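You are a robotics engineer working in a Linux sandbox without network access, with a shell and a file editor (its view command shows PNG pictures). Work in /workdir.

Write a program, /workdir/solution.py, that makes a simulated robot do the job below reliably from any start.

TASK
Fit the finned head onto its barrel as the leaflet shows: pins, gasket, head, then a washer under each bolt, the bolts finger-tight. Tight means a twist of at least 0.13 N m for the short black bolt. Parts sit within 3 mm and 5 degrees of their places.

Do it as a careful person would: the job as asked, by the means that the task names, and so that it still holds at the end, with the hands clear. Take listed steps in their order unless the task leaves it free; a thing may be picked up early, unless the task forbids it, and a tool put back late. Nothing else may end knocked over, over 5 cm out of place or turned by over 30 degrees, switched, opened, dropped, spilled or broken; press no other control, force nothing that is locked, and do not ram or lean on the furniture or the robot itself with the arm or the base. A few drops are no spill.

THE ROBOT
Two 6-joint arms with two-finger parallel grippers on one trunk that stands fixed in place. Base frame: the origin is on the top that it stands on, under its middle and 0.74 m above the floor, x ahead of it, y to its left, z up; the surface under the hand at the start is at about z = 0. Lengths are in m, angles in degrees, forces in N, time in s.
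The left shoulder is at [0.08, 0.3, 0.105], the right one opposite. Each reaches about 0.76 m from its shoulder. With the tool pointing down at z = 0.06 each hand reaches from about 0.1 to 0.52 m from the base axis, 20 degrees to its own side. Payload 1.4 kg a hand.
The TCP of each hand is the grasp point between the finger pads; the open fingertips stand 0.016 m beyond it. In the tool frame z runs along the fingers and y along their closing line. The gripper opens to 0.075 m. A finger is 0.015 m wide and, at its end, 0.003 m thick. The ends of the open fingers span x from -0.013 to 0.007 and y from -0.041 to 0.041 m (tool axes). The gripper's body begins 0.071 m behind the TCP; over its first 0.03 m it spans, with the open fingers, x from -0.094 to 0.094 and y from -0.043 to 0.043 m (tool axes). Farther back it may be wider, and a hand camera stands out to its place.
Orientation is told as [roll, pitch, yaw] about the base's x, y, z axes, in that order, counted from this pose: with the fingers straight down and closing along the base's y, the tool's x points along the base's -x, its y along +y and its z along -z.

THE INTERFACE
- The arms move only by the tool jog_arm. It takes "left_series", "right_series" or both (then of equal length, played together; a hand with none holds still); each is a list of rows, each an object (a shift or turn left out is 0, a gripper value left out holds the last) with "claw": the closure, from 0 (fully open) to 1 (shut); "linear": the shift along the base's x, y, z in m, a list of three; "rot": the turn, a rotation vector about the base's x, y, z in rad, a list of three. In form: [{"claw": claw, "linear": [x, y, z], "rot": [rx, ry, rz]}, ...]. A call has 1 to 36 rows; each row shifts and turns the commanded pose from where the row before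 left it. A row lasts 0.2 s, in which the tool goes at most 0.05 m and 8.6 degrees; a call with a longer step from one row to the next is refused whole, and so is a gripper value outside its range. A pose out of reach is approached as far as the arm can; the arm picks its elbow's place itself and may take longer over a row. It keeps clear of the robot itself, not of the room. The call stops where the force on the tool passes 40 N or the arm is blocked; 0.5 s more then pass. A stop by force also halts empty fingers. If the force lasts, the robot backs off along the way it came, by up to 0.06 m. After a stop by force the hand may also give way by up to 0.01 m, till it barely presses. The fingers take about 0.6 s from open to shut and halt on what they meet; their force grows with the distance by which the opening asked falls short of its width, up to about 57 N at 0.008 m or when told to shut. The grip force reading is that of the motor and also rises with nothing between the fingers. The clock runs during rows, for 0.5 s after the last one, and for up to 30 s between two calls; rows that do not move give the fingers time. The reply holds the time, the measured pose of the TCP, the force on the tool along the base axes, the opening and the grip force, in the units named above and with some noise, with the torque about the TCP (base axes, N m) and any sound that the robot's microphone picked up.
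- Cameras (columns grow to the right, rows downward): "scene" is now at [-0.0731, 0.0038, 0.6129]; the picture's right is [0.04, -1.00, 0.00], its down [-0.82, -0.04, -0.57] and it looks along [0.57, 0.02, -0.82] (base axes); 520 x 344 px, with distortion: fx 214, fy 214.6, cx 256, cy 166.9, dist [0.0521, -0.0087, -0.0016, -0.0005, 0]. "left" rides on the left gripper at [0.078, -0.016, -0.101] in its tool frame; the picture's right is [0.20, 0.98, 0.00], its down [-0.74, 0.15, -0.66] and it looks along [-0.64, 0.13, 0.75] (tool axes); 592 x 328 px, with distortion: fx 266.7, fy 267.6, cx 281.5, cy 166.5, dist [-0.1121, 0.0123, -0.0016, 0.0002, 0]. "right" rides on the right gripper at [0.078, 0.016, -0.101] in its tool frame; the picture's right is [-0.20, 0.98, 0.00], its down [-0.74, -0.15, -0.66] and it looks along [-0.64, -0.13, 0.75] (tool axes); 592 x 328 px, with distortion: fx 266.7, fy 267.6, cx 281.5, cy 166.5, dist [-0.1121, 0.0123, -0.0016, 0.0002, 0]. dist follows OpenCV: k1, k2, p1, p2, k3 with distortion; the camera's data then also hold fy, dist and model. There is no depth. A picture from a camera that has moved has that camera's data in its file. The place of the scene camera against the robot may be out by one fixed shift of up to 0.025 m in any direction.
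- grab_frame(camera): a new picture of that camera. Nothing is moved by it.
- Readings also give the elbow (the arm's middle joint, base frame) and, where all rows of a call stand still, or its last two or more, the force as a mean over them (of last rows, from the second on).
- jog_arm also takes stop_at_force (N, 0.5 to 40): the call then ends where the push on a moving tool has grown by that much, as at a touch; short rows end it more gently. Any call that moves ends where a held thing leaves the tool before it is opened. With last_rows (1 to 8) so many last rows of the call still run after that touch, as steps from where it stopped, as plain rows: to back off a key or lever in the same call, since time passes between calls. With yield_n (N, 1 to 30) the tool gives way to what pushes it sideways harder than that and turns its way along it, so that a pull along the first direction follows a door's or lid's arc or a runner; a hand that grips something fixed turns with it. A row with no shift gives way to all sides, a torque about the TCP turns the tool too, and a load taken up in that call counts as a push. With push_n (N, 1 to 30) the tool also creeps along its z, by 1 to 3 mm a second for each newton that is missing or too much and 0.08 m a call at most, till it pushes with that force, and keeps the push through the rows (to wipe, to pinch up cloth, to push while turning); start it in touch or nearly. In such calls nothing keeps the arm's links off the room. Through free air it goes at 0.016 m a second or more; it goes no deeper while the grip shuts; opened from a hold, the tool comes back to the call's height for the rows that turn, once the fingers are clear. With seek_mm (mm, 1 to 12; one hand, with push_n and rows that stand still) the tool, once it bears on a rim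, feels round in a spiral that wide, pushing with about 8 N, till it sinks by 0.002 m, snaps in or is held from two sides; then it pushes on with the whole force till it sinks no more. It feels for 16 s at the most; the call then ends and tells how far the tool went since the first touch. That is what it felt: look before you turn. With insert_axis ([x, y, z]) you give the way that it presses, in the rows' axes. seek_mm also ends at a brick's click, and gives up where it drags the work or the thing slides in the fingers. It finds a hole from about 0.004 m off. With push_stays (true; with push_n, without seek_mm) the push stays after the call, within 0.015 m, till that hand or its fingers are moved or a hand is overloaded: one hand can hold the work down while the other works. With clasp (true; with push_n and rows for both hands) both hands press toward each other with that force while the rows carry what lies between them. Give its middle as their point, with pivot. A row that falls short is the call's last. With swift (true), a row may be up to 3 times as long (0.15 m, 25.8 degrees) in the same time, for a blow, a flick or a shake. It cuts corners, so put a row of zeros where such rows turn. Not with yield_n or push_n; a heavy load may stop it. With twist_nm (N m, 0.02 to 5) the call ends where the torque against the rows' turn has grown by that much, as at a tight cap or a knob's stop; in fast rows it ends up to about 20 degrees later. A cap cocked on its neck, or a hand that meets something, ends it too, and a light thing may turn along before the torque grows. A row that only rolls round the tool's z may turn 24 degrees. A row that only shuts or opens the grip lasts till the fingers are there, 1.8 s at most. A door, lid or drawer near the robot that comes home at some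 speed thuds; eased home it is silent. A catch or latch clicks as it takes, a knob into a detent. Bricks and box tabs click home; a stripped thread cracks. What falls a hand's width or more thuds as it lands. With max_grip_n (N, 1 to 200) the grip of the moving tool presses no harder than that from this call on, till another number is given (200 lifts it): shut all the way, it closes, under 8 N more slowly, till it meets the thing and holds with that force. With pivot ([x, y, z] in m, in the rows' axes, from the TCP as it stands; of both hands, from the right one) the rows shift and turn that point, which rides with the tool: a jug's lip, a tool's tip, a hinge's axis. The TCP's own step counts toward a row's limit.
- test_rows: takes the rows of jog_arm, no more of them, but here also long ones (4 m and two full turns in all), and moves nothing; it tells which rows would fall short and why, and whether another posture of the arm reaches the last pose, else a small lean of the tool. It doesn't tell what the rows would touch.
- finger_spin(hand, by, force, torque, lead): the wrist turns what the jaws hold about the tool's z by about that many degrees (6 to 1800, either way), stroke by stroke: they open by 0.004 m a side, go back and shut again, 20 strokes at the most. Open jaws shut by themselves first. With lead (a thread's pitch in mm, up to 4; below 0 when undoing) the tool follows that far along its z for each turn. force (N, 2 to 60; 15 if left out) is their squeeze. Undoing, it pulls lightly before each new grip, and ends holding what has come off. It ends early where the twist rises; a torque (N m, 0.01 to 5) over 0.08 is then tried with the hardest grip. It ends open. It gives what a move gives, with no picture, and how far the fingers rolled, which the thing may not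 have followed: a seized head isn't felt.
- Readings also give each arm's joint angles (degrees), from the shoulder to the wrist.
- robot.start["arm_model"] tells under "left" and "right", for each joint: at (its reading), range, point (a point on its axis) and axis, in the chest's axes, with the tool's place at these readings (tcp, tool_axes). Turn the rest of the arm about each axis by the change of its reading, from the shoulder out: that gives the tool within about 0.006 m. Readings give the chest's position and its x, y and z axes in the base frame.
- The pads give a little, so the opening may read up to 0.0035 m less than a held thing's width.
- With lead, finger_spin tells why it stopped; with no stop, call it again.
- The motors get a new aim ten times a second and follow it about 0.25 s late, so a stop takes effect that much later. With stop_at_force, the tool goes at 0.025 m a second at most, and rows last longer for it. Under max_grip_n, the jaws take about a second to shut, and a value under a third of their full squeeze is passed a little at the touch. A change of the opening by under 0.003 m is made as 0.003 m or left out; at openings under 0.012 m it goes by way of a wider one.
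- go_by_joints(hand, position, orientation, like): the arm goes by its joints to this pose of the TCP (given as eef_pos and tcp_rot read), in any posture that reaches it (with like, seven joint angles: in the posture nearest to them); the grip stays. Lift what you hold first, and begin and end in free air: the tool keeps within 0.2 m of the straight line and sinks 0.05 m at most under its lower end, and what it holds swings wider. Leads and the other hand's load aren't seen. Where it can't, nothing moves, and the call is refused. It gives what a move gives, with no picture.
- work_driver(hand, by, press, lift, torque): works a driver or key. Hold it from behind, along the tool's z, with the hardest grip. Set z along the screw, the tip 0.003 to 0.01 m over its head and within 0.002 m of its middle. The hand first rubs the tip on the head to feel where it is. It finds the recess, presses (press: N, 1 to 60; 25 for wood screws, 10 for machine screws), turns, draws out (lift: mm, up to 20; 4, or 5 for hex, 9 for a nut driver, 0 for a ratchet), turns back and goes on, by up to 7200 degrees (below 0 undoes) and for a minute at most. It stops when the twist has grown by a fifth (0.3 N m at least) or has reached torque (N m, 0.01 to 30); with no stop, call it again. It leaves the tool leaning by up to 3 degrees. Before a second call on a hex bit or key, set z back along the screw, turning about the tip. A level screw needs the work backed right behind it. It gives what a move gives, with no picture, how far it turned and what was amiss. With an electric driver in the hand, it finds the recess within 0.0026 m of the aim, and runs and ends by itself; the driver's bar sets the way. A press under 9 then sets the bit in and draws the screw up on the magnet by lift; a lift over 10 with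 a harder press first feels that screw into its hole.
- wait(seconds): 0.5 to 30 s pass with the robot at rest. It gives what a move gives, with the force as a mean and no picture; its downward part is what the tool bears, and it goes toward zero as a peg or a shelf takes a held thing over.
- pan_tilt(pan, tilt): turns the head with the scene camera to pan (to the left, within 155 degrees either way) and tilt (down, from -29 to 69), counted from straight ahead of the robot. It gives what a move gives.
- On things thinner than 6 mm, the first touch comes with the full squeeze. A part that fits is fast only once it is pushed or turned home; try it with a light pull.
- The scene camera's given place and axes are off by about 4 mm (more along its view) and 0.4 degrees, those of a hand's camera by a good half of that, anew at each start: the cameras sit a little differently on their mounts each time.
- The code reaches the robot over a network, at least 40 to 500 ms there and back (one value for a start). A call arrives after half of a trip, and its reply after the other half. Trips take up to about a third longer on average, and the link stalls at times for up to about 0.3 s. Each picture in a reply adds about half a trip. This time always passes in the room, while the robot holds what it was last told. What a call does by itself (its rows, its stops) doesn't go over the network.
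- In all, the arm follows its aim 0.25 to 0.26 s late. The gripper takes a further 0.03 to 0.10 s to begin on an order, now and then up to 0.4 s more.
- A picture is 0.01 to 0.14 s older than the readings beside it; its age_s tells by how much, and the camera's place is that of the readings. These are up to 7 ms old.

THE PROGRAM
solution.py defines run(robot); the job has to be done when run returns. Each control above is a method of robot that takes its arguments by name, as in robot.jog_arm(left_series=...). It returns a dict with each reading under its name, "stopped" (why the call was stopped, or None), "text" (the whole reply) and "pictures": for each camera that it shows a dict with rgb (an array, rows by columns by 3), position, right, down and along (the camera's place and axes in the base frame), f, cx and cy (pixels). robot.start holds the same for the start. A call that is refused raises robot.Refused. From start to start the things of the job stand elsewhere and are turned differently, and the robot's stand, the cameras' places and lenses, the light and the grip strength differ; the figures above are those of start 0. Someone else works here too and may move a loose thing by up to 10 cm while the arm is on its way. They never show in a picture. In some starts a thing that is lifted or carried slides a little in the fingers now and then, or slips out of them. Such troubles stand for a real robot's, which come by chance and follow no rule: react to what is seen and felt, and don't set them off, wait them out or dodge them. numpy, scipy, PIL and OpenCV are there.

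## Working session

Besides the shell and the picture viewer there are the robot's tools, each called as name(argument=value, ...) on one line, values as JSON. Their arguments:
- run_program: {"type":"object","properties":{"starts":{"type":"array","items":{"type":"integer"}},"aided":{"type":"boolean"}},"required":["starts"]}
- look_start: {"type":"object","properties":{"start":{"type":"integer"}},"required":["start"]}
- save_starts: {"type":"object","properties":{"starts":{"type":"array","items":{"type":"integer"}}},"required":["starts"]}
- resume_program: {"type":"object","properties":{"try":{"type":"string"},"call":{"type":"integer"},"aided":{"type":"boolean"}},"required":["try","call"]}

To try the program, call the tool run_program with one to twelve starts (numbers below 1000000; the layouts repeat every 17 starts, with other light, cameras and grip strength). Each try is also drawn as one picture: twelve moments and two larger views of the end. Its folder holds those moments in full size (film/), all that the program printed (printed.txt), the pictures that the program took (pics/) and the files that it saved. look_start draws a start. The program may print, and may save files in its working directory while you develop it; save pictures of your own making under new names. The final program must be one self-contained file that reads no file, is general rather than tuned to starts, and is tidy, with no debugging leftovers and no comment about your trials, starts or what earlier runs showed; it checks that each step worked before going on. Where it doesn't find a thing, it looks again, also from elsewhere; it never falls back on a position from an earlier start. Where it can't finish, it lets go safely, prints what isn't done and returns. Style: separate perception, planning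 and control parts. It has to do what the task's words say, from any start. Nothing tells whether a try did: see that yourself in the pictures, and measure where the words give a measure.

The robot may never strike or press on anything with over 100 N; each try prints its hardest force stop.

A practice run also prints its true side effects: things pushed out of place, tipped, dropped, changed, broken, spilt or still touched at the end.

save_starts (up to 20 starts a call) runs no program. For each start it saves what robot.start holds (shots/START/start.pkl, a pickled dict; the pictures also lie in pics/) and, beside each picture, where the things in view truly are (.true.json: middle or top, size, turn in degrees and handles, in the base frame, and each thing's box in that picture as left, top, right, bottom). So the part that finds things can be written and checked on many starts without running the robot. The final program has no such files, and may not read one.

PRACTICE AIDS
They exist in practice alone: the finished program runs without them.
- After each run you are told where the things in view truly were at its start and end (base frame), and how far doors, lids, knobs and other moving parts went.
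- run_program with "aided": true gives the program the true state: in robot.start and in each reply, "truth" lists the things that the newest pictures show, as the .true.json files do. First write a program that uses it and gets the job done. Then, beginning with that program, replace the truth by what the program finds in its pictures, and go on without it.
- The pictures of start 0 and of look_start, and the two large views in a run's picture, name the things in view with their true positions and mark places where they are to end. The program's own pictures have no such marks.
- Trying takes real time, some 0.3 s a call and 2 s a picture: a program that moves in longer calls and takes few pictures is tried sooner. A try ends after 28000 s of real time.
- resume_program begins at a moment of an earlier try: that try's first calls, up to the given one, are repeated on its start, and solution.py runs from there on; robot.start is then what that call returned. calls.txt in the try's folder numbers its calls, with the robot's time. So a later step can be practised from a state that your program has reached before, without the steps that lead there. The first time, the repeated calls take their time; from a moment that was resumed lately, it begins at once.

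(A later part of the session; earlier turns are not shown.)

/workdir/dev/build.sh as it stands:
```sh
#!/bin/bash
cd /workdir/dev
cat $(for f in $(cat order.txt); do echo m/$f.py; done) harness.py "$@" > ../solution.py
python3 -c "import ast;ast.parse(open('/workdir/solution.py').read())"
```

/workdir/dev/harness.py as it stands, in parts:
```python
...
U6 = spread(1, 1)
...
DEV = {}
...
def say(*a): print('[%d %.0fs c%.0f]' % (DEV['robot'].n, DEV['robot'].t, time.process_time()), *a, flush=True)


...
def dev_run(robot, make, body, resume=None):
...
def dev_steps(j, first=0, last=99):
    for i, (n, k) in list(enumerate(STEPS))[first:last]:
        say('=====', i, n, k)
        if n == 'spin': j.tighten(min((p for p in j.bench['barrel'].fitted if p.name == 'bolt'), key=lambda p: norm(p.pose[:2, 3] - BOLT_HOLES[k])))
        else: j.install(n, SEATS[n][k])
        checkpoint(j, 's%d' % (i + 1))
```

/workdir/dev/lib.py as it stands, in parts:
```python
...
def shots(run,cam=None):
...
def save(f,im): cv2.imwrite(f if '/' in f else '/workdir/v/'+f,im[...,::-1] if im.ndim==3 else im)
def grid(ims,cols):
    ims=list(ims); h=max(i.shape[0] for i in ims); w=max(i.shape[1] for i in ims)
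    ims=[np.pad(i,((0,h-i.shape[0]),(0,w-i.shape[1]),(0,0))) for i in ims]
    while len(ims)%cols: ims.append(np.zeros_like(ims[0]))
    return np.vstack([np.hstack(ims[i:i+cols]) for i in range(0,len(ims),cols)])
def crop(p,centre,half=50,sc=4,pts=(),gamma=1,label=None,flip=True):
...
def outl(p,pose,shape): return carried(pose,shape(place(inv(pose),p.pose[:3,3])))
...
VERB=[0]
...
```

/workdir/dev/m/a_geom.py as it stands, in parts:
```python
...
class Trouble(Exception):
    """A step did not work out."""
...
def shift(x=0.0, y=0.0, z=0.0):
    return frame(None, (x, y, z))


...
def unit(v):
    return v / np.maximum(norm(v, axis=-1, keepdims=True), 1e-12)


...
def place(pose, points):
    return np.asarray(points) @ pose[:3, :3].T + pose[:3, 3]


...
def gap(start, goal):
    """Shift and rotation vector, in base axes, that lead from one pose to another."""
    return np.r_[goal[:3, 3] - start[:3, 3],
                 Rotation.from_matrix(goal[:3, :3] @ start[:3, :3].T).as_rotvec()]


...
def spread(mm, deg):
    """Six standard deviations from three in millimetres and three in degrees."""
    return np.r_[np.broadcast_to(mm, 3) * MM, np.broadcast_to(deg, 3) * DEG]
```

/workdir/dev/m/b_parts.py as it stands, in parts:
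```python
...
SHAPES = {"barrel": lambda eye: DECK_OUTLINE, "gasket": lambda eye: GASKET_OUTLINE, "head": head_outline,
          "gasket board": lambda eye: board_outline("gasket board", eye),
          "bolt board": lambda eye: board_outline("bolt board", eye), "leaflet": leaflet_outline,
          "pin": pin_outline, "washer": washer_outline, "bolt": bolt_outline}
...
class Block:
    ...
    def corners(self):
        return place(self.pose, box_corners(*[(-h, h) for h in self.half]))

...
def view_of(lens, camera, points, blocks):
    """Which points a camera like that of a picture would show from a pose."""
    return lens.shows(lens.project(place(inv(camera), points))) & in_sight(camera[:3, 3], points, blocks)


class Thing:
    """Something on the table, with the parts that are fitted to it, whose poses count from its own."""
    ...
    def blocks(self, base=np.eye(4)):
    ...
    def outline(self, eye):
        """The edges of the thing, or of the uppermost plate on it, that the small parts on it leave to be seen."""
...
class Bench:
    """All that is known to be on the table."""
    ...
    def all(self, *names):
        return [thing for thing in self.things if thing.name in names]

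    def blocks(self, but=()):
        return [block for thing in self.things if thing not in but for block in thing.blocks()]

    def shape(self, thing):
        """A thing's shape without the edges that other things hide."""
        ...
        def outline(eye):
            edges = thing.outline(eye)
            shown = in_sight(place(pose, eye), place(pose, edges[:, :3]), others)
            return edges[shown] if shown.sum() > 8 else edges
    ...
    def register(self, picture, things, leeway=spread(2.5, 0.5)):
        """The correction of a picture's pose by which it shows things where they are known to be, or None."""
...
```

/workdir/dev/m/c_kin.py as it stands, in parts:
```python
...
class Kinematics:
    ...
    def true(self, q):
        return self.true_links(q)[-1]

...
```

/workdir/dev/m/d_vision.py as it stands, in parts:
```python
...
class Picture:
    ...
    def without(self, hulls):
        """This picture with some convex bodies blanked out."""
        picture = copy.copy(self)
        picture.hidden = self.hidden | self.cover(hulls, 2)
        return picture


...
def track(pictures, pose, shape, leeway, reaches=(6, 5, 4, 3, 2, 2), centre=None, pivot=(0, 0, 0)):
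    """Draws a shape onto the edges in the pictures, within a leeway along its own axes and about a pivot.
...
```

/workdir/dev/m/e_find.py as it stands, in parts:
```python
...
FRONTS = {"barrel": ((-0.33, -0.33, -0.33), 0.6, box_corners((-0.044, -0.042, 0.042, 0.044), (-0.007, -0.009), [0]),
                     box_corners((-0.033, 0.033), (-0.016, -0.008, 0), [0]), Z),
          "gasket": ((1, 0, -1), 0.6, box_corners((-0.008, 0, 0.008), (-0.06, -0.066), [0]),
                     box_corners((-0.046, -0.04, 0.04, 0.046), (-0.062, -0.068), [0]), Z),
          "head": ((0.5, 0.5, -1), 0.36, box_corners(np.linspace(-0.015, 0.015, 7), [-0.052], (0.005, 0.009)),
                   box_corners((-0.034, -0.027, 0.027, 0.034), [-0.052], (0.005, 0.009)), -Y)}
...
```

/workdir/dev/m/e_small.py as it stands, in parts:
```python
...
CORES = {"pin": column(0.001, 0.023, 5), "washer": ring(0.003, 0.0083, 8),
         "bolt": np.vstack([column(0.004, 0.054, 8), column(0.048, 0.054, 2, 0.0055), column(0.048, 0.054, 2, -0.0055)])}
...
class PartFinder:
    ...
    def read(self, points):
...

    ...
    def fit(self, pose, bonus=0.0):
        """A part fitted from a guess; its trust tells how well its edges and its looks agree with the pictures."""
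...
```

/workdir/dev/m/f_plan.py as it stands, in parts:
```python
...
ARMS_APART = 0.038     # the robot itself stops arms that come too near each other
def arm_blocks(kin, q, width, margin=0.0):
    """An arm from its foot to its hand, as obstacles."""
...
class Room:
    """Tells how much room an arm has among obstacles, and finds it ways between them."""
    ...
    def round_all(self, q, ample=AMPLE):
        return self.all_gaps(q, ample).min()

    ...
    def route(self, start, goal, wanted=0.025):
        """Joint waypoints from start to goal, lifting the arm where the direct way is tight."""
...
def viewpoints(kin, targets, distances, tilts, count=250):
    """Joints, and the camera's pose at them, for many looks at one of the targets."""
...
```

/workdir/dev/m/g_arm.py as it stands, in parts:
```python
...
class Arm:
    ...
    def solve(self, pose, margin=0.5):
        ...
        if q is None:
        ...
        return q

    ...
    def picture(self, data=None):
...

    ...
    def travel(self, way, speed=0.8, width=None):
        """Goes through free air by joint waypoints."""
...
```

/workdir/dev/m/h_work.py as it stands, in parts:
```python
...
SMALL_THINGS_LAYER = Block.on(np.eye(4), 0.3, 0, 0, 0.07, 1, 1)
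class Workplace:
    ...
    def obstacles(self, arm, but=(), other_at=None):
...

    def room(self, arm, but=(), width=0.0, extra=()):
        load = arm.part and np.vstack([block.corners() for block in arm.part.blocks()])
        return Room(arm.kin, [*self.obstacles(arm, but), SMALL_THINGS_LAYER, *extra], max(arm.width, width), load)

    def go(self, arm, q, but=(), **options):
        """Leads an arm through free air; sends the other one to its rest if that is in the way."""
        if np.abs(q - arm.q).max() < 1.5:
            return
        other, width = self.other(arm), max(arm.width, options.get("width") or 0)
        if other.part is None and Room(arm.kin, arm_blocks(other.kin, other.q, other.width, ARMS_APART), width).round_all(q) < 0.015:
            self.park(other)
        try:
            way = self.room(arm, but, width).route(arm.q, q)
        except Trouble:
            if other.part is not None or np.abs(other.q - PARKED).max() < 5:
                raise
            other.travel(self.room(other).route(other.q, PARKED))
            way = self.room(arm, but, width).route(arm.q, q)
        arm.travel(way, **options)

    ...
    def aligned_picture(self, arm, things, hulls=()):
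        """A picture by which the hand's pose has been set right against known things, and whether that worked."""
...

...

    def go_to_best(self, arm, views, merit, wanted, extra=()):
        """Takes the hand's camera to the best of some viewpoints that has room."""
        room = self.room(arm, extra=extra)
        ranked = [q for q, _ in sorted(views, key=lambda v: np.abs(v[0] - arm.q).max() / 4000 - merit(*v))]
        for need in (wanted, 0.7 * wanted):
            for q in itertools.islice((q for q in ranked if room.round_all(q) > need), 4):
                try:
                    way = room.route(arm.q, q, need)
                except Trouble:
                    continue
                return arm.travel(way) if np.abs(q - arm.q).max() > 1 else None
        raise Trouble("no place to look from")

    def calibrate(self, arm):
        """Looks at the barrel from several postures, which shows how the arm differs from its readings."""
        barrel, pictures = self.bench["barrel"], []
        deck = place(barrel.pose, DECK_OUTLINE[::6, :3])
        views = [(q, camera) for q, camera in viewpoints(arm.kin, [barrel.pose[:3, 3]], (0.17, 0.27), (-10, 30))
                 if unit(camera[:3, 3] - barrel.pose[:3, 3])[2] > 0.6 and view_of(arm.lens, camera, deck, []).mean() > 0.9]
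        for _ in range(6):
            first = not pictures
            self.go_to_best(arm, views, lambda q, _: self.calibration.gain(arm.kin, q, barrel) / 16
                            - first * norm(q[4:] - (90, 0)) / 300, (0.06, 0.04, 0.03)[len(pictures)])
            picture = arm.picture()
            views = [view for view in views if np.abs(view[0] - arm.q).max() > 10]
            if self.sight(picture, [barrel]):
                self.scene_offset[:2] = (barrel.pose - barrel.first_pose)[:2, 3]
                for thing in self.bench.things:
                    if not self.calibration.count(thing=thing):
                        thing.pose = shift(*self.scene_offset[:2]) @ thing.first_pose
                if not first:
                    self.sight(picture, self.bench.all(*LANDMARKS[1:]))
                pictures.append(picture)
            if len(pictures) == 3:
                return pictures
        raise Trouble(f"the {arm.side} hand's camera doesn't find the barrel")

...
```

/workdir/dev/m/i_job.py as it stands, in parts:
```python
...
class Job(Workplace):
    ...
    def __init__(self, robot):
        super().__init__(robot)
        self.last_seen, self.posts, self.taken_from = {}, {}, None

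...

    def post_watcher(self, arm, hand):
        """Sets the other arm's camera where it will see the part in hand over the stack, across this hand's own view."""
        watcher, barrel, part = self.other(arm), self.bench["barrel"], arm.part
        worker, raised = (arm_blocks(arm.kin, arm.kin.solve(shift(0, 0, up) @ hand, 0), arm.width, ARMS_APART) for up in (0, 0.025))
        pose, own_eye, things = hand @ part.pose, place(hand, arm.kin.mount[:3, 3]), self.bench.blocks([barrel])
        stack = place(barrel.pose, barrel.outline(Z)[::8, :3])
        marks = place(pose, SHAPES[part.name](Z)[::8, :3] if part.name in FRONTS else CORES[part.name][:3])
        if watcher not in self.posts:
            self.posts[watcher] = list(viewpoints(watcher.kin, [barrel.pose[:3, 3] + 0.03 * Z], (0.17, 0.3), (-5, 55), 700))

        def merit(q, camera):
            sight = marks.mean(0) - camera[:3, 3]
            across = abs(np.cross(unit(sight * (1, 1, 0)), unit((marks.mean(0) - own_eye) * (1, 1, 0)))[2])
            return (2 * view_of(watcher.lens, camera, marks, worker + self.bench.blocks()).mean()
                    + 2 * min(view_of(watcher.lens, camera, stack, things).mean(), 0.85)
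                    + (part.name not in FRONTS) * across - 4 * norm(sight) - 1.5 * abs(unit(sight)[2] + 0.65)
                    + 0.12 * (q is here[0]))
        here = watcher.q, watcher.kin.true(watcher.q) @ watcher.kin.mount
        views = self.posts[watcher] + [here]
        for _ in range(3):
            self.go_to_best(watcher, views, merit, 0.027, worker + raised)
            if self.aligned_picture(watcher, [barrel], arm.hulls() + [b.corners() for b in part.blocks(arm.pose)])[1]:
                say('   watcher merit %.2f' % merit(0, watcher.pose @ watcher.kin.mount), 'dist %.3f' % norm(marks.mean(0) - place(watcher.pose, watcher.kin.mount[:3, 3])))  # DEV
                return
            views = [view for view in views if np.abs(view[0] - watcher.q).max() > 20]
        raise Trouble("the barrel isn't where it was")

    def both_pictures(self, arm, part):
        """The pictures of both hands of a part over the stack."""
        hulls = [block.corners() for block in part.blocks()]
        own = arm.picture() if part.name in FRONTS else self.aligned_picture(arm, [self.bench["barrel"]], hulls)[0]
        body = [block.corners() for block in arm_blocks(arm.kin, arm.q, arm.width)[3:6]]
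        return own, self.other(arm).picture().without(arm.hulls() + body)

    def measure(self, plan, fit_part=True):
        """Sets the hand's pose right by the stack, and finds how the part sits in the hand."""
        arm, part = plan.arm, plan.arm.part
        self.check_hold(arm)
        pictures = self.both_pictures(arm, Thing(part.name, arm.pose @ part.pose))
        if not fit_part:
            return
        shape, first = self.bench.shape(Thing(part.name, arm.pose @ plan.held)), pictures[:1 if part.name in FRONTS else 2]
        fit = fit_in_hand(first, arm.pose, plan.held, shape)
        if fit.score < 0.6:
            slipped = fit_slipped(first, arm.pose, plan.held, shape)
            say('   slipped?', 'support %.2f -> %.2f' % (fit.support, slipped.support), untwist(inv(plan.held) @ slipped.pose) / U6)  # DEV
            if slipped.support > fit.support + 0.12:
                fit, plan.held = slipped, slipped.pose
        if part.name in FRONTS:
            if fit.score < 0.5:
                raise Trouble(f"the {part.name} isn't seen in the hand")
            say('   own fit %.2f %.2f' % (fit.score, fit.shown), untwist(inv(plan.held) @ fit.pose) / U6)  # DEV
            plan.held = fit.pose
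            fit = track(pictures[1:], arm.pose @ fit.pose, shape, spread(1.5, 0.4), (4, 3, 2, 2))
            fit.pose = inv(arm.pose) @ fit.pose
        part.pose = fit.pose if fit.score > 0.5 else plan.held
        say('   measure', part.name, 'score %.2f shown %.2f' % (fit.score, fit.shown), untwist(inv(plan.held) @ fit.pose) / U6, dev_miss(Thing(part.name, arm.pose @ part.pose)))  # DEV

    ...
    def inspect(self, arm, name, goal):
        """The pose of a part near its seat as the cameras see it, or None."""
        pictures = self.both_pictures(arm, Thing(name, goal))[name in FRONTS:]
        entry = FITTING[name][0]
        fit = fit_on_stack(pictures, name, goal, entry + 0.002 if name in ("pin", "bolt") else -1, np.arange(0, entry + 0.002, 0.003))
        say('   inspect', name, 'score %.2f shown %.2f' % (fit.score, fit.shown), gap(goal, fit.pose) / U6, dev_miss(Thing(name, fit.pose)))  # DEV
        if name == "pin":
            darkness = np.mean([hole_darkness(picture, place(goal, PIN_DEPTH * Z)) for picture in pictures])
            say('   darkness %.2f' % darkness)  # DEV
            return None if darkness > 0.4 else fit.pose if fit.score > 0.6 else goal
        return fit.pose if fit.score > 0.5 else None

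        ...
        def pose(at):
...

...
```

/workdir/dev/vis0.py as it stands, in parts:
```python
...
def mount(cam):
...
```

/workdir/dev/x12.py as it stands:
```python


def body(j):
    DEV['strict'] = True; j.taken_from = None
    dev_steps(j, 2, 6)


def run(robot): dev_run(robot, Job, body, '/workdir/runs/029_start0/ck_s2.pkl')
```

View /workdir/v/a.png

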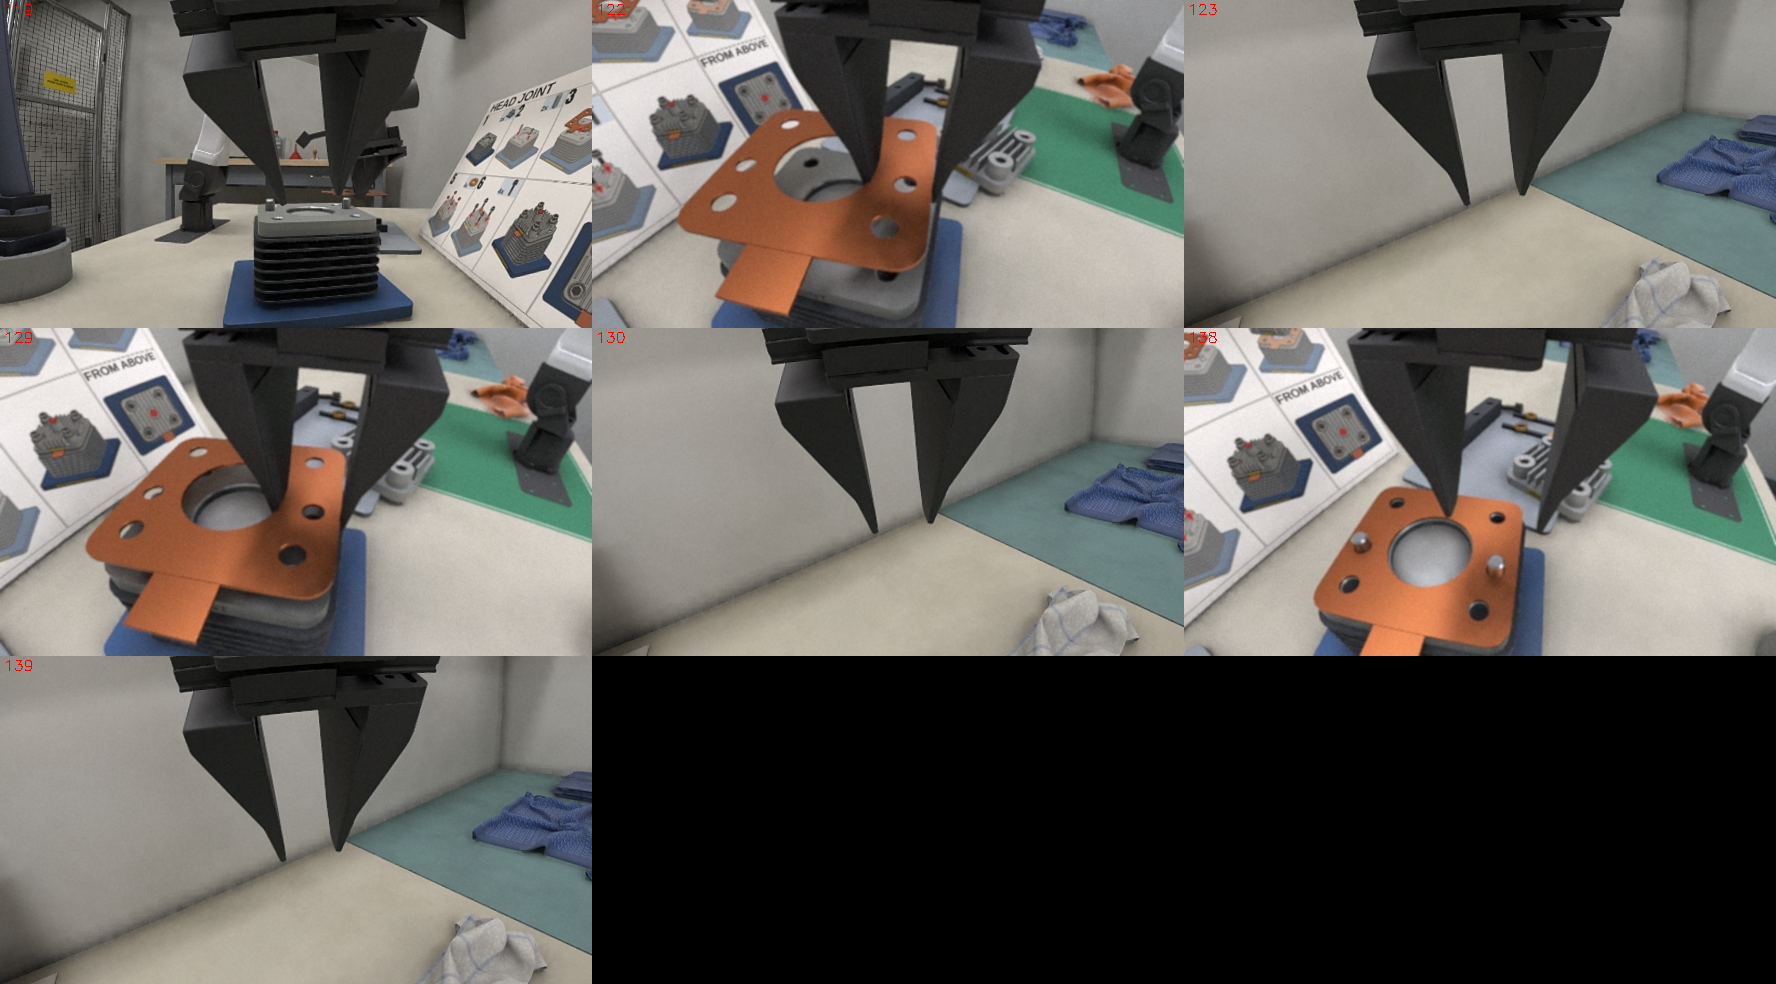

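```bash
cd /workdir/dev; python3 - <<'E'
s=open('m/h_work.py').read()
a=s.index("    def go_to_best("); b=s.index("    def calibrate(")
s=s[:a]+'''    def go_to_best(self, arm, views, merit, wanted, allowed=lambda q: True):
        """Takes the hand's camera to the best of some viewpoints that has room."""
        room = self.room(arm)
        ranked = [q for q, _ in sorted(views, key=lambda v: np.abs(v[0] - arm.q).max() / 4000 - merit(*v))]
        for need in (wanted, 0.7 * wanted):
            for q in itertools.islice((q for q in ranked if room.round_all(q) > need and allowed(q)), 4):
                try:
                    way = room.route(arm.q, q, need)
                except Trouble:
                    continue
                if np.abs(q - arm.q).max() > 1:
                    arm.travel(way)
                return
        raise Trouble("no place to look from")

'''+s[b:]
s=s.replace('''    def room(self, arm, but=(), width=0.0, extra=()):
        load = arm.part and np.vstack([block.corners() for block in arm.part.blocks()])
        return Room(arm.kin, [*self.obstacles(arm, but), SMALL_THINGS_LAYER, *extra], max(arm.width, width), load)

    def go(self, arm, q, but=(), **options):''','''    def room(self, arm, width=0.0):
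        load = arm.part and np.vstack([block.corners() for block in arm.part.blocks()])
        return Room(arm.kin, [*self.obstacles(arm), SMALL_THINGS_LAYER], max(arm.width, width), load)

    def apart(self, arm, q, other_q):
        """How much room an arm has from the other one."""
        other = self.other(arm)
        return Room(arm.kin, arm_blocks(other.kin, other_q, other.width, ARMS_APART), arm.width).round_all(q)

    def go(self, arm, q, **options):''')
s=s.replace("if other.part is None and Room(arm.kin, arm_blocks(other.kin, other.q, other.width, ARMS_APART), width).round_all(q) < 0.015:","if other.part is None and self.apart(arm, q, other.q) < 0.015:")
s=s.replace("self.room(arm, but, width)","self.room(arm, width)")
open('m/h_work.py','w').write(s)

s=open('m/i_job.py').read()
a=s.index("    def post_watcher("); b=s.index("    def measure(")
s=s[:a]+'''    def post_watcher(self, arm, hand):
        """Sets the other arm's camera where it will see the part in hand over the stack, across this hand's own view."""
        watcher, barrel, part = self.other(arm), self.bench["barrel"], arm.part
        postures = [arm.kin.solve(shift(0, 0, up) @ hand, 0) for up in (0, 0.025)]
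        cover = arm_blocks(arm.kin, postures[0], arm.width) + self.bench.blocks()
        own_eye, things = place(hand, arm.kin.mount[:3, 3]), self.bench.blocks([barrel])
        stack = place(barrel.pose, barrel.outline(Z)[::8, :3])
        marks = place(hand @ part.pose, SHAPES[part.name](Z)[::8, :3] if part.name in FRONTS else CORES[part.name][:3])
        if watcher not in self.posts:
            self.posts[watcher] = list(viewpoints(watcher.kin, [barrel.pose[:3, 3] + 0.03 * Z], (0.2, 0.39), (-5, 45), 900))
        here = watcher.q, watcher.kin.true(watcher.q) @ watcher.kin.mount

        def merit(q, camera):
            sight = marks.mean(0) - camera[:3, 3]
            across = abs(np.cross(unit(sight * (1, 1, 0)), unit((marks.mean(0) - own_eye) * (1, 1, 0)))[2])
            return (2 * view_of(watcher.lens, camera, marks, cover).mean()
                    + 2 * min(view_of(watcher.lens, camera, stack, things).mean(), 0.85)
                    + (part.name not in FRONTS) * across - 4 * norm(sight) - 2 * abs(unit(sight)[2] + 0.65)
                    + 0.12 * (q is here[0]))

        def allowed(q):
            return all(min(self.apart(watcher, q, other_q), self.apart(arm, other_q, q)) > 0.022 for other_q in postures)
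        views, self.watching_from = self.posts[watcher] + [here], None
        for _ in range(3):
            self.go_to_best(watcher, views, merit, 0.03, allowed)
            if self.aligned_picture(watcher, [barrel], arm.hulls() + [b.corners() for b in part.blocks(arm.pose)])[1]:
                say('   watcher merit %.2f' % merit(0, watcher.pose @ watcher.kin.mount), 'sight', marks.mean(0) - place(watcher.pose, watcher.kin.mount[:3, 3]))  # DEV
                self.watching_from = watcher.q
                return
            views = [view for view in views if np.abs(view[0] - watcher.q).max() > 20]
        raise Trouble("the barrel isn't where it was")

    def stack_pictures(self, arm, part):
        """The picture that a hand takes of a part over the stack, and the other hand's if that is watching."""
        watcher, hulls = self.other(arm), [block.corners() for block in part.blocks()]
        pictures = [arm.picture() if part.name in FRONTS else self.aligned_picture(arm, [self.bench["barrel"]], hulls)[0]]
        if self.watching_from is not None and np.abs(watcher.q - self.watching_from).max() < 1:
            body = [block.corners() for block in arm_blocks(arm.kin, arm.q, arm.width)[4:6]]
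            pictures.append(watcher.picture().without(arm.hulls() + body))
        return pictures

'''+s[b:]
s=s.replace("both_pictures","stack_pictures").replace("self.taken_from = {}, {}, None","self.taken_from, self.watching_from = {}, {}, None, None")
s=s.replace("fit = track(pictures[1:], arm.pose @ fit.pose,","fit = track(pictures[-1:], arm.pose @ fit.pose,")
s=s.replace("pictures = self.stack_pictures(arm, Thing(name, goal))[name in FRONTS:]","pictures = self.stack_pictures(arm, Thing(name, goal))[-1 if name in FRONTS else 0:]")
s=s.replace("darkness > 0.4 else","darkness > 0.5 else")
open('m/i_job.py','w').write(s)
E
sed -i "s/j.taken_from = None/j.taken_from = j.watching_from = None; j.posts = {}/" x12.py; ./build.sh x12.py
```

```text
(no output)
```

resume_program(try="029_start0", call=107, aided=true)

```text
start 0: the program ran to its end; ended at 451 s after 149 calls; force stops 0; side effects: none; picture: runs/031_start0/film.png
truly, at the start (base frame, m): finned cylinder barrel middle [0.321, 0.064, 0.045], turned -163.0 degrees; locating pin middle [0.311, 0.442, 0.012], turned -25.0 degrees; locating pin middle [0.44, 0.215, 0.02], turned 163.0 degrees; copper head gasket middle [0.379, 0.336, 0.023], turned -89.0 degrees; finned cylinder head middle [0.279, -0.151, 0.036], turned 166.0 degrees; thick washer middle [0.313, -0.247, 0.018], turned -90.0 degrees; thick washer middle [0.313, -0.297, 0.018], turned -90.0 degrees; thick washer middle [0.373, -0.247, 0.018], turned -90.0 degrees; thick washer middle [0.373, -0.297, 0.018], turned -90.0 degrees; short black bolt middle [0.443, -0.116, 0.037], turned -90.0 degrees; short black bolt middle [0.443, -0.166, 0.037], turned -90.0 degrees; short black bolt middle [0.425, -0.31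, 0.016], turned 56.0 degrees; short black bolt middle [0.54, -0.212, 0.008], turned 44.0 degrees; gasket board middle [0.378, 0.301, 0.011], turned -89.0 degrees; bolt board middle [0.368, -0.191, 0.019], turned -90.0 degrees; leaflet middle [0.609, 0.106, 0.133], turned -89.0 degrees
truly, at the end (base frame, m): finned cylinder barrel middle [0.321, 0.064, 0.045], turned -163.0 degrees; copper head gasket middle [0.318, 0.075, 0.091], turned -163.0 degrees; finned cylinder head middle [0.321, 0.065, 0.12], turned -163.0 degrees; thick washer middle [0.313, -0.247, 0.018], turned -90.0 degrees; thick washer middle [0.294, 0.022, 0.126], turned -45.0 degrees; thick washer middle [0.367, 0.044, 0.126], turned -43.0 degrees; short black bolt middle [0.443, -0.116, 0.037], turned -90.0 degrees; short black bolt middle [0.443, -0.166, 0.037], turned -90.0 degrees; short black bolt middle [0.54, -0.212, 0.008], turned 44.0 degrees; gasket board middle [0.378, 0.301, 0.011], turned -89.0 degrees; leaflet middle [0.609, 0.106, 0.133], turned -89.0 degrees; bolt board middle [0.368, -0.191, 0.019], turned -90.0 degrees
```

```bash
cd /workdir; cut -c1-200 runs/031*/out.txt | tail -90
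```

```text
[107 0s c0] ===== 2 gasket 0
[107 0s c0] PLAN gasket left cost 0.7  at [398.53 337.47  24.19] tilt 10 -> 10
[109 220s c1]    look gasket score 0.91 shown 0.94 [ 0.11 -0.21  0.6   0.12  0.18 -0.03]
[111 223s c1]    look gasket score 0.89 shown 0.93 [ 0.09  0.08 -0.32  0.16 -0.08 -0.02]
[115 230s c1]    at grip [ 0.02  0.09 -0.54  0.5   0.97 -0.05] F [ 0.3 -0.6  1.1]
[116 232s c1]    gripped 0.0293
[119 239s c2]    watcher merit 1.25 sight [-0.01  0.32 -0.15]
[122 244s c2]    own fit 0.65 0.79 [ 0.27 -2.14 -0.1   1.03 -0.63  2.54]
[122 244s c2]    measure gasket score 0.69 shown 0.64 [-0.09  0.32 -0.76 -0.41  0.1   0.27] {vs true [ 0.7 -0.7 -0.8] tilt 1}
[127 251s c2]    own fit 0.71 0.79 [ 0.18 -0.4   0.37 -0.14 -0.19  0.3 ]
[127 251s c2]    measure gasket score 0.68 shown 0.74 [ 1.    0.81 -0.23 -0.36  0.15 -0.03] {vs true [ 0.4 -1.1 -0. ] tilt 2}
[127 251s c2]    miss [ 1.45  0.67 -0.46  0.24 -1.35  0.23] {vs true [ 0.4 -1.1 -0. ] tilt 2}
[132 256s c2]    own fit 0.75 0.79 [-0.02 -0.09  0.07  0.01 -0.15 -0.04]
[132 256s c2]    measure gasket score 0.69 shown 0.73 [ 0.49  0.53 -0.68 -0.35 -0.02  0.17] {vs true [ 0.2 -0.6  0.5] tilt 1}
[132 256s c2]    miss [-0.45 -0.88  1.15 -0.22 -1.38 -0.01] {vs true [ 0.2 -0.6  0.5] tilt 1}
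[139 264s c2]    own fit 0.68 0.79 [-0.03 -0.04 -0.02  0.01 -0.04  0.01]
[139 264s c2]    measure gasket score 0.65 shown 0.73 [ 0.4  -0.25 -0.32 -0.08 -0.27  0.1 ] {vs true [-0.1 -0.7  0.6] tilt 1}
[139 264s c2]    miss [-0.19 -0.77 -1.1   0.67 -1.54 -0.01] {vs true [-0.1 -0.7  0.6] tilt 1}
[142 266s c2]    own fit 0.71 0.79 [-0.07  0.07 -0.    0.01 -0.07  0.02]
[142 266s c2]    measure gasket score 0.69 shown 0.73 [ 1.42  0.74 -0.47 -0.32  0.1   0.08] {vs true [-0.5 -1.7  0.4] tilt 2}
[142 266s c2]    miss [ 0.35  1.19  0.1   0.34 -1.5   0.4 ] {vs true [-0.5 -1.7  0.4] tilt 2}
[145 268s c2]    own fit 0.70 0.79 [ 0.12 -0.17  0.11 -0.02 -0.02 -0.  ]
[145 268s c2]    measure gasket score 0.70 shown 0.72 [ 0.58  0.37 -0.9  -0.38 -0.12  0.1 ] {vs true [-0.5 -1.1  0.5] tilt 1}
[145 268s c2]    miss [-0.76 -0.4   0.04  0.15 -1.53 -0.01] {vs true [-0.5 -1.1  0.5] tilt 1}
[146 272s c2]    lowered to 4.9 F [-1.2  1.7  2.2] [ 1.6 -0.3] 0.0293
[151 277s c2]    inspect gasket score 0.76 shown 0.98 [ 0.04 -0.03 -0.34  0.44  0.29  0.38] {vs true [-0.3 -0.5 -0.2] tilt 0}
[152 279s c2] CHECKPOINT s3 call 152
[152 279s c2] ===== 3 head 0
[152 279s c2] PLAN head right cost 0.2  at [ 286.53 -150.15   35.59] tilt 25 -> 25
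[154 286s c3]    look head score 0.86 shown 0.80 [-0.08 -1.21  0.68  0.19 -0.31 -0.15]
[156 288s c4]    look head score 0.79 shown 0.93 [-0.22  0.78 -1.27 -0.14  0.67  0.15]
[161 297s c4]    at grip [-0.2   0.63  3.17  0.14  0.32 -0.16] F [ 0.   0.  -0.9]
[162 299s c4]    gripped 0.0273
[165 308s c4]    watcher merit 1.65 sight [ 0.27 -0.03 -0.09]
[168 313s c5]    own fit 0.75 0.88 [-0.37  0.2   0.1  -0.07  0.4   0.16]
[168 313s c5]    measure head score 0.67 shown 0.85 [ 0.76  0.74 -1.26  0.19 -0.44  0.1 ] {vs true [ 0.8 -0.5  0.5] tilt 1}
[174 321s c5]    own fit 0.76 0.88 [-0.03  0.06  0.03  0.03  0.1  -0.04]
[174 321s c5]    measure head score 0.76 shown 0.86 [ 0.51  0.36 -1.24  0.11 -0.49  0.14] {vs true [1.2 0.1 0.3] tilt 1}
[174 321s c5]    miss [-0.01 -0.06  0.22  0.04 -0.43  0.03] {vs true [1.2 0.1 0.3] tilt 1}
[175 324s c5]    lowered to 1.3 F [-2.4 -2.3 -4.1] [0.13 0.02] 0.0273
[180 330s c5]    inspect head score 0.85 shown 1.00 [ 0.62  0.78 -0.7   0.06  0.26  0.02] {vs true [ 0.7 -0.3 -0.7] tilt 0}
[181 332s c5] CHECKPOINT s4 call 181
[181 332s c5] ===== 4 washer 0
[181 332s c5] PLAN washer right cost 0.1  at [ 320.7  -296.28   17.88] tilt 16 -> 16
[183 337s c5]    look washer trust 1.09 [ 1.24 -0.12 -0.09] {vs true [ 1.3 -1.2 -0.5] tilt 0}
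[185 340s c5]    look washer trust 1.27 [ 0.38  0.02 -0.71] {vs true [ 1.7 -1.2 -1.2] tilt 0}
[188 346s c5]    at grip [ 0.37  0.11 -0.24  0.19  0.37  0.09] F [-0.3 -0.5 -0.1]
[189 348s c5]    gripped 0.0217
[192 355s c6]    watcher merit 1.20 sight [ 0.16 -0.21 -0.17]
[195 361s c6]    measure washer score 0.73 shown 0.36 [ 0.53 -0.11  0.38  0.21 -0.7   0.01] {vs true [ 1.1 -0.5 -0.5] tilt 3}
[200 367s c6]    measure washer score 0.84 shown 0.34 [ 0.18 -0.35  0.77  0.21 -0.41  0.02] {vs true [ 0.4 -0.8  0.7] tilt 4}
[200 367s c6]    miss [ 0.23  1.18 -0.18  0.48 -0.75  0.47] {vs true [ 0.4 -0.8  0.7] tilt 4}
[211 381s c6]    measure washer score 0.86 shown 0.34 [ 0.09 -0.31  0.82  0.37 -0.25  0.02] {vs true [ 0.8 -0.7  0.4] tilt 4}
[211 381s c6]    miss [-0.16  0.13  1.06  0.59 -1.13  0.94] {vs true [ 0.8 -0.7  0.4] tilt 4}
[212 384s c6]    lowered to 3.8 F [-2.1 -1.8 -0.5] [ 0.17 -0.15] 0.0217
[217 390s c6]    inspect washer score 0.63 shown 1.00 [ 0.42  0.81 -0.33  0.24 -0.53  0.  ] {vs true [ 1.  -0.8 -0.3] tilt 0}
[218 391s c6] CHECKPOINT s5 call 218
[218 391s c6] ===== 5 washer 1
[218 391s c6] PLAN washer right cost 0.2  at [ 380.75 -246.24   17.76] tilt 24 -> 24
[220 396s c7]    look washer trust 1.09 [ 0.77 -0.31 -0.09] {vs true [ 0.9 -1.4 -0.6] tilt 0}
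[222 398s c7]    look washer trust 1.29 [ 0.06 -0.06 -0.04] {vs true [ 0.9 -1.4 -0.6] tilt 0}
[227 407s c7]    at grip [ 0.01 -0.13  0.59  0.22  0.75 -0.16] F [ 0.4  0.8 -0.7]
[228 409s c7]    gripped 0.0217
[231 416s c7]    watcher merit 1.20 sight [ 0.12 -0.26 -0.06]
[234 422s c7]    measure washer score 0.85 shown 0.33 [ 0.12 -0.16  0.44  0.24 -0.27  0.01] {vs true [ 0.4 -1.5 -0.6] tilt 1}
[244 436s c8]    measure washer score 0.84 shown 0.34 [ 0.25 -0.17  0.37  0.27 -0.61  0.01] {vs true [ 0.2 -1.8  0.6] tilt 1}
[244 436s c8]    miss [-0.92  1.42  0.94  0.69 -0.19 -0.25] {vs true [ 0.2 -1.8  0.6] tilt 1}
[249 441s c8]    measure washer score 0.79 shown 0.33 [-0.01 -0.15  0.56  0.3  -0.47  0.01] {vs true [ 0.5 -1.2  0.5] tilt 1}
[249 441s c8]    miss [-0.21 -0.15 -1.05  0.22 -0.37 -0.25] {vs true [ 0.5 -1.2  0.5] tilt 1}
[250 443s c8]    lowered to 4.5 F [-0.6 -1.2 -0.7] [0.28 0.19] 0.0217
[255 449s c8]    inspect washer score 0.73 shown 0.98 [ 0.41  0.49  0.09 -0.03 -0.06  0.  ] {vs true [ 0.7 -0.9  0.1] tilt 0}
[256 451s c8] CHECKPOINT s6 call 256
[256 451s c8] end; real 211 s
```

```bash
cd /workdir/dev; cat > res.sh <<'E'
#!/bin/bash
# res.sh RUN FIRST LAST [extra python]  -> builds a resume program, prints try and call
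cd /workdir/dev
D=$(ls -d ../runs/$1* | head -1); N=$(basename $D)
cat > xr.py <<F


def body(j):
    DEV['strict'] = True
    $4
    dev_steps(j, $2, $3)


def run(robot): dev_run(robot, Job, body, '/workdir/runs/$N/ck_s$2.pkl')
F
./build.sh xr.py; echo $N; grep "CHECKPOINT s$2 " $D/out.txt
E
chmod +x res.sh; ./res.sh 031 6 13
```

```text
031_start0
[256 451s c8] CHECKPOINT s6 call 256
```

resume_program(try="031_start0", call=256, aided=true)

```text
start 0: the program ran to its end; ended at 571 s after 72 calls; force stops 0; side effects: none; picture: runs/032_start0/film.png
truly, at the start (base frame, m): finned cylinder barrel middle [0.321, 0.064, 0.045], turned -163.0 degrees; locating pin middle [0.311, 0.442, 0.012], turned -25.0 degrees; locating pin middle [0.44, 0.215, 0.02], turned 163.0 degrees; copper head gasket middle [0.379, 0.336, 0.023], turned -89.0 degrees; finned cylinder head middle [0.279, -0.151, 0.036], turned 166.0 degrees; thick washer middle [0.313, -0.247, 0.018], turned -90.0 degrees; thick washer middle [0.313, -0.297, 0.018], turned -90.0 degrees; thick washer middle [0.373, -0.247, 0.018], turned -90.0 degrees; thick washer middle [0.373, -0.297, 0.018], turned -90.0 degrees; short black bolt middle [0.443, -0.116, 0.037], turned -90.0 degrees; short black bolt middle [0.443, -0.166, 0.037], turned -90.0 degrees; short black bolt middle [0.425, -0.31, 0.016], turned 56.0 degrees; short black bolt middle [0.54, -0.212, 0.008], turned 44.0 degrees; gasket board middle [0.378, 0.301, 0.011], turned -89.0 degrees; bolt board middle [0.368, -0.191, 0.019], turned -90.0 degrees; leaflet middle [0.609, 0.106, 0.133], turned -89.0 degrees
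truly, at the end (base frame, m): finned cylinder barrel middle [0.321, 0.064, 0.045], turned -163.0 degrees; copper head gasket middle [0.318, 0.075, 0.091], turned -163.0 degrees; finned cylinder head middle [0.321, 0.065, 0.12], turned -163.0 degrees; thick washer middle [0.348, 0.108, 0.126], turned -76.0 degrees; thick washer middle [0.294, 0.022, 0.126], turned -45.0 degrees; thick washer middle [0.367, 0.044, 0.126], turned -43.0 degrees; thick washer middle [0.277, 0.091, 0.126], turned -38.0 degrees; short black bolt middle [0.443, -0.116, 0.037], turned -90.0 degrees; short black bolt middle [0.443, -0.166, 0.037], turned -90.0 degrees; short black bolt middle [0.425, -0.31, 0.016], turned 56.0 degrees; short black bolt middle [0.54, -0.212, 0.008], turned 44.0 degrees; gasket board middle [0.378, 0.301, 0.011], turned -89.0 degrees; bolt board middle [0.368, -0.191, 0.019], turned -90.0 degrees; leaflet middle [0.609, 0.106, 0.133], turned -89.0 degrees
```

```bash
cd /workdir; cut -c1-200 runs/032*/out.txt | tail -130
```

```text
[256 0s c0] ===== 6 washer 2
[256 0s c1] PLAN washer right cost 0.6  at [ 320.69 -246.31   17.77] tilt 32 -> 32
[258 456s c2]    register 3 356 score 0.61 [-0.16 -0.05  1.13 -0.09  0.34 -0.3 ]
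[258 456s c2]    look washer trust 1.08 [ 0.49 -0.61 -0.15] {vs true [ 0.5 -1.7 -0.7] tilt 0}
[260 459s c2]    look washer trust 1.26 [-0.14  0.08  0.11] {vs true [ 0.4 -1.7 -0.5] tilt 0}
[265 468s c2]    at grip [ 0.01 -0.62 -0.31 -0.08  0.79  0.59] F [-0.8 -0.7 -0.6]
[266 470s c2]    gripped 0.0216
[269 476s c3]    watcher merit 0.91 sight [ 0.18 -0.23 -0.13]
[272 483s c3]    measure washer score 0.77 shown 0.39 [-0.4  -0.02  0.56 -0.38  0.1  -0.  ] {vs true [-0.1 -1.8  1.3] tilt 1}
[279 492s c3]    measure washer score 0.79 shown 0.38 [ 0.05 -0.03  0.35 -0.42 -0.14 -0.  ] {vs true [-0.6 -1.3  0.2] tilt 2}
[279 492s c3]    miss [-2.06 -0.08  0.27 -0.14  0.45  0.52] {vs true [-0.6 -1.3  0.2] tilt 2}
[286 500s c3]    measure washer score 0.85 shown 0.38 [-0.06 -0.03  0.39 -0.39 -0.21 -0.  ] {vs true [ 0.2 -1.   0.7] tilt 1}
[286 500s c3]    miss [ 0.19  0.61  0.84 -0.22 -0.24  0.62] {vs true [ 0.2 -1.   0.7] tilt 1}
[287 503s c3]    lowered to 4.6 F [-0.1 -0.4  0.4] [-0.33 -0.74] 0.0216
[292 508s c3]    inspect washer score 0.72 shown 1.00 [ 0.07 -0.65  0.71 -0.12  0.22  0.  ] {vs true [-0.5 -1.   0.7] tilt 0}
[293 510s c3] CHECKPOINT s7 call 293
[293 510s c3] ===== 7 washer 3
[293 510s c3] PLAN washer right cost 0.0  at [ 380.81 -296.27   17.9 ] tilt 16 -> 16
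[295 516s c4]    look washer trust 1.09 [ 0.97 -0.43 -0.26] {vs true [ 1.1 -1.5 -0.6] tilt 0}
[297 519s c4]    look washer trust 1.14 [-0.34 -0.12  0.82] {vs true [ 0.8 -1.7  0.2] tilt 0}
[302 528s c4]    at grip [ 0.79 -0.04  0.48  0.35  0.21  0.28] F [-0.8  0.7  0.3]
[303 529s c4]    gripped 0.0215
[306 538s c5]    register 1 236 score 0.74 [ 2.14  3.65 -7.35  0.47 -0.13 -0.1 ]
[306 538s c5]    watcher merit 1.19 sight [ 0.26 -0.08 -0.18]
[309 545s c6]    measure washer score 0.80 shown 0.39 [ 0.17  0.22 -0.43  0.29  0.56 -0.01] {vs true [-1.5 -2.9  2.5] tilt 3}
[322 564s c6]    measure washer score 0.82 shown 0.38 [-0.13  0.25 -0.21  0.22  0.49 -0.01] {vs true [-1.2 -4.1  3. ] tilt 1}
[322 564s c6]    miss [-1.09  0.52 -2.55  1.24 -0.44 -1.31] {vs true [-1.2 -4.1  3. ] tilt 1}
[325 566s c6]    measure washer score 0.78 shown 0.40 [ 0.18  0.18 -0.42  0.3   0.32 -0.01] {vs true [-1.4 -3.1  3.2] tilt 2}
[325 566s c6]    miss [ 0.18 -0.44 -0.7   1.08 -1.13  0.46] {vs true [-1.4 -3.1  3.2] tilt 2}
[326 568s c6]    lowered to 3.0 F [-0.9 -2.8 -1.2] [-0.02  1.42] 0.0215
trying again, because a pose is out of the arm's reach
Traceback (most recent call last):
  File "solution.py", line 2302, in install
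    part = self.fit_in(plan)
  File "solution.py", line 2237, in fit_in
    return self.let_go(arm, plan.grip.opening, 0.04)
           ~~~~~~~~~~~^^^^^^^^^^^^^^^^^^^^^^^^^^^^^^
  File "solution.py", line 2107, in let_go
    arm.rise(height)
    ~~~~~~~~^^^^^^^^
  File "solution.py", line 1651, in rise
    self.slide(shift(0, 0, height) @ self.pose, **options)
    ~~~~~~~~~~^^^^^^^^^^^^^^^^^^^^^^^^^^^^^^^^^^^^^^^^^^^^
  File "solution.py", line 1642, in slide
    way = [self.solve(shift(*step[:3] * share) @ turned_about(start, start[:3, 3], step[3:] * share))
           ~~~~~~~~~~^^^^^^^^^^^^^^^^^^^^^^^^^^^^^^^^^^^^^^^^^^^^^^^^^^^^^^^^^^^^^^^^^^^^^^^^^^^^^^^^
  File "solution.py", line 1549, in solve
    raise Trouble("a pose is out of the arm's reach")
<run_path>.Trouble: a pose is out of the arm's reach
Traceback (most recent call last):
  File "solution.py", line 2302, in install
    part = self.fit_in(plan)
  File "solution.py", line 2237, in fit_in
    return self.let_go(arm, plan.grip.opening, 0.04)
           ~~~~~~~~~~~^^^^^^^^^^^^^^^^^^^^^^^^^^^^^^
  File "solution.py", line 2107, in let_go
    arm.rise(height)
    ~~~~~~~~^^^^^^^^
  File "solution.py", line 1651, in rise
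    self.slide(shift(0, 0, height) @ self.pose, **options)
    ~~~~~~~~~~^^^^^^^^^^^^^^^^^^^^^^^^^^^^^^^^^^^^^^^^^^^^
  File "solution.py", line 1642, in slide
    way = [self.solve(shift(*step[:3] * share) @ turned_about(start, start[:3, 3], step[3:] * share))
           ~~~~~~~~~~^^^^^^^^^^^^^^^^^^^^^^^^^^^^^^^^^^^^^^^^^^^^^^^^^^^^^^^^^^^^^^^^^^^^^^^^^^^^^^^^
  File "solution.py", line 1549, in solve
    raise Trouble("a pose is out of the arm's reach")
<run_path>.Trouble: a pose is out of the arm's reach

During handling of the above exception, another exception occurred:

Traceback (most recent call last):
  File "solution.py", line 2441, in dev_run
    try: body(job)
         ~~~~^^^^^
  File "solution.py", line 2473, in body
    dev_steps(j, 6, 13)
    ~~~~~~~~~^^^^^^^^^^
  File "solution.py", line 2466, in dev_steps
    else: j.install(n, SEATS[n][k])
          ~~~~~~~~~^^^^^^^^^^^^^^^^
  File "solution.py", line 2305, in install
    DEV.get('strict') and traceback.print_exc(file=sys.stdout); assert not DEV.get('strict')  # DEV
                                                                       ^^^^^^^^^^^^^^^^^^^^^
AssertionError
[328 571s c6] end; real 104 s
```

```bash
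cd /workdir/dev; rm -f ../v/a.png; cat >> lib.py <<'E'
def bench_at(p):
    b=Bench()
    for n,P,F in p.x['things']:
        t=Thing(n,P); t.fitted=[Thing(*f) for f in F]; b.things.append(t)
    return b
E
cat > t1.py <<'E'
exec(open('lib.py').read())
VERB[0]=1
S={p.n:p for p in shots('032')}
ims=[]
for n in (306,308,321,269,271,278):
    p=S[n]; b=bench_at(p); B=b['barrel']
    o=outl(p,B.pose,b.shape(B))
    c=b.register(p,[B]); f=track([p],B.pose,b.shape(B),spread(2.5,.5),(5,4,3,2,2))
    print(n,p.cam,p.q,'score %.2f shown %.2f'%(f.score,f.shown),gap(B.pose,f.pose)/U6)
    o2=outl(p,f.pose,b.shape(B))
    ims.append(crop(p,place(B.pose,(0,0,.035)),(110,75) if p.cam=='right' else (73,50),3 if p.cam=='right' else 4.5,pts=[o,o2],gamma=.8))
save('a.png',grid(ims,3))
E
python3 t1.py
```

```text
   register 1 236 score 0.74 [ 2.14  3.65 -7.35  0.47 -0.13 -0.1 ]
306 left [ 60.81 -40.02 101.71  81.77 100.94  55.22] score 0.50 shown 1.00 [ 0.93  0.57  0.86 -0.02  0.4  -0.29]
308 right [62.02 37.14 43.1  80.74 90.53 -4.35] score 0.85 shown 0.98 [ 1.39  0.   -0.14  0.03 -0.05 -0.24]
321 right [62.19 36.81 48.26 77.31 90.87 -5.06] score 0.83 shown 0.90 [ 0.3   0.6  -0.07  0.05 -0.04 -0.17]
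269 left [  6.71 -37.21 107.73  80.6   59.75 -63.86] score 0.78 shown 1.00 [-1.86 -0.96 -0.95 -0.11 -0.02 -0.11]
271 right [55.79 31.71 57.52 56.27 90.79 -0.27] score 0.71 shown 0.59 [ 2.41 -0.78  0.37 -0.02 -0.24 -0.27]
278 right [55.79 30.19 63.86 51.19 91.87  0.64] score 0.71 shown 0.68 [ 0.79 -0.12  0.55  0.   -0.2  -0.25]
```

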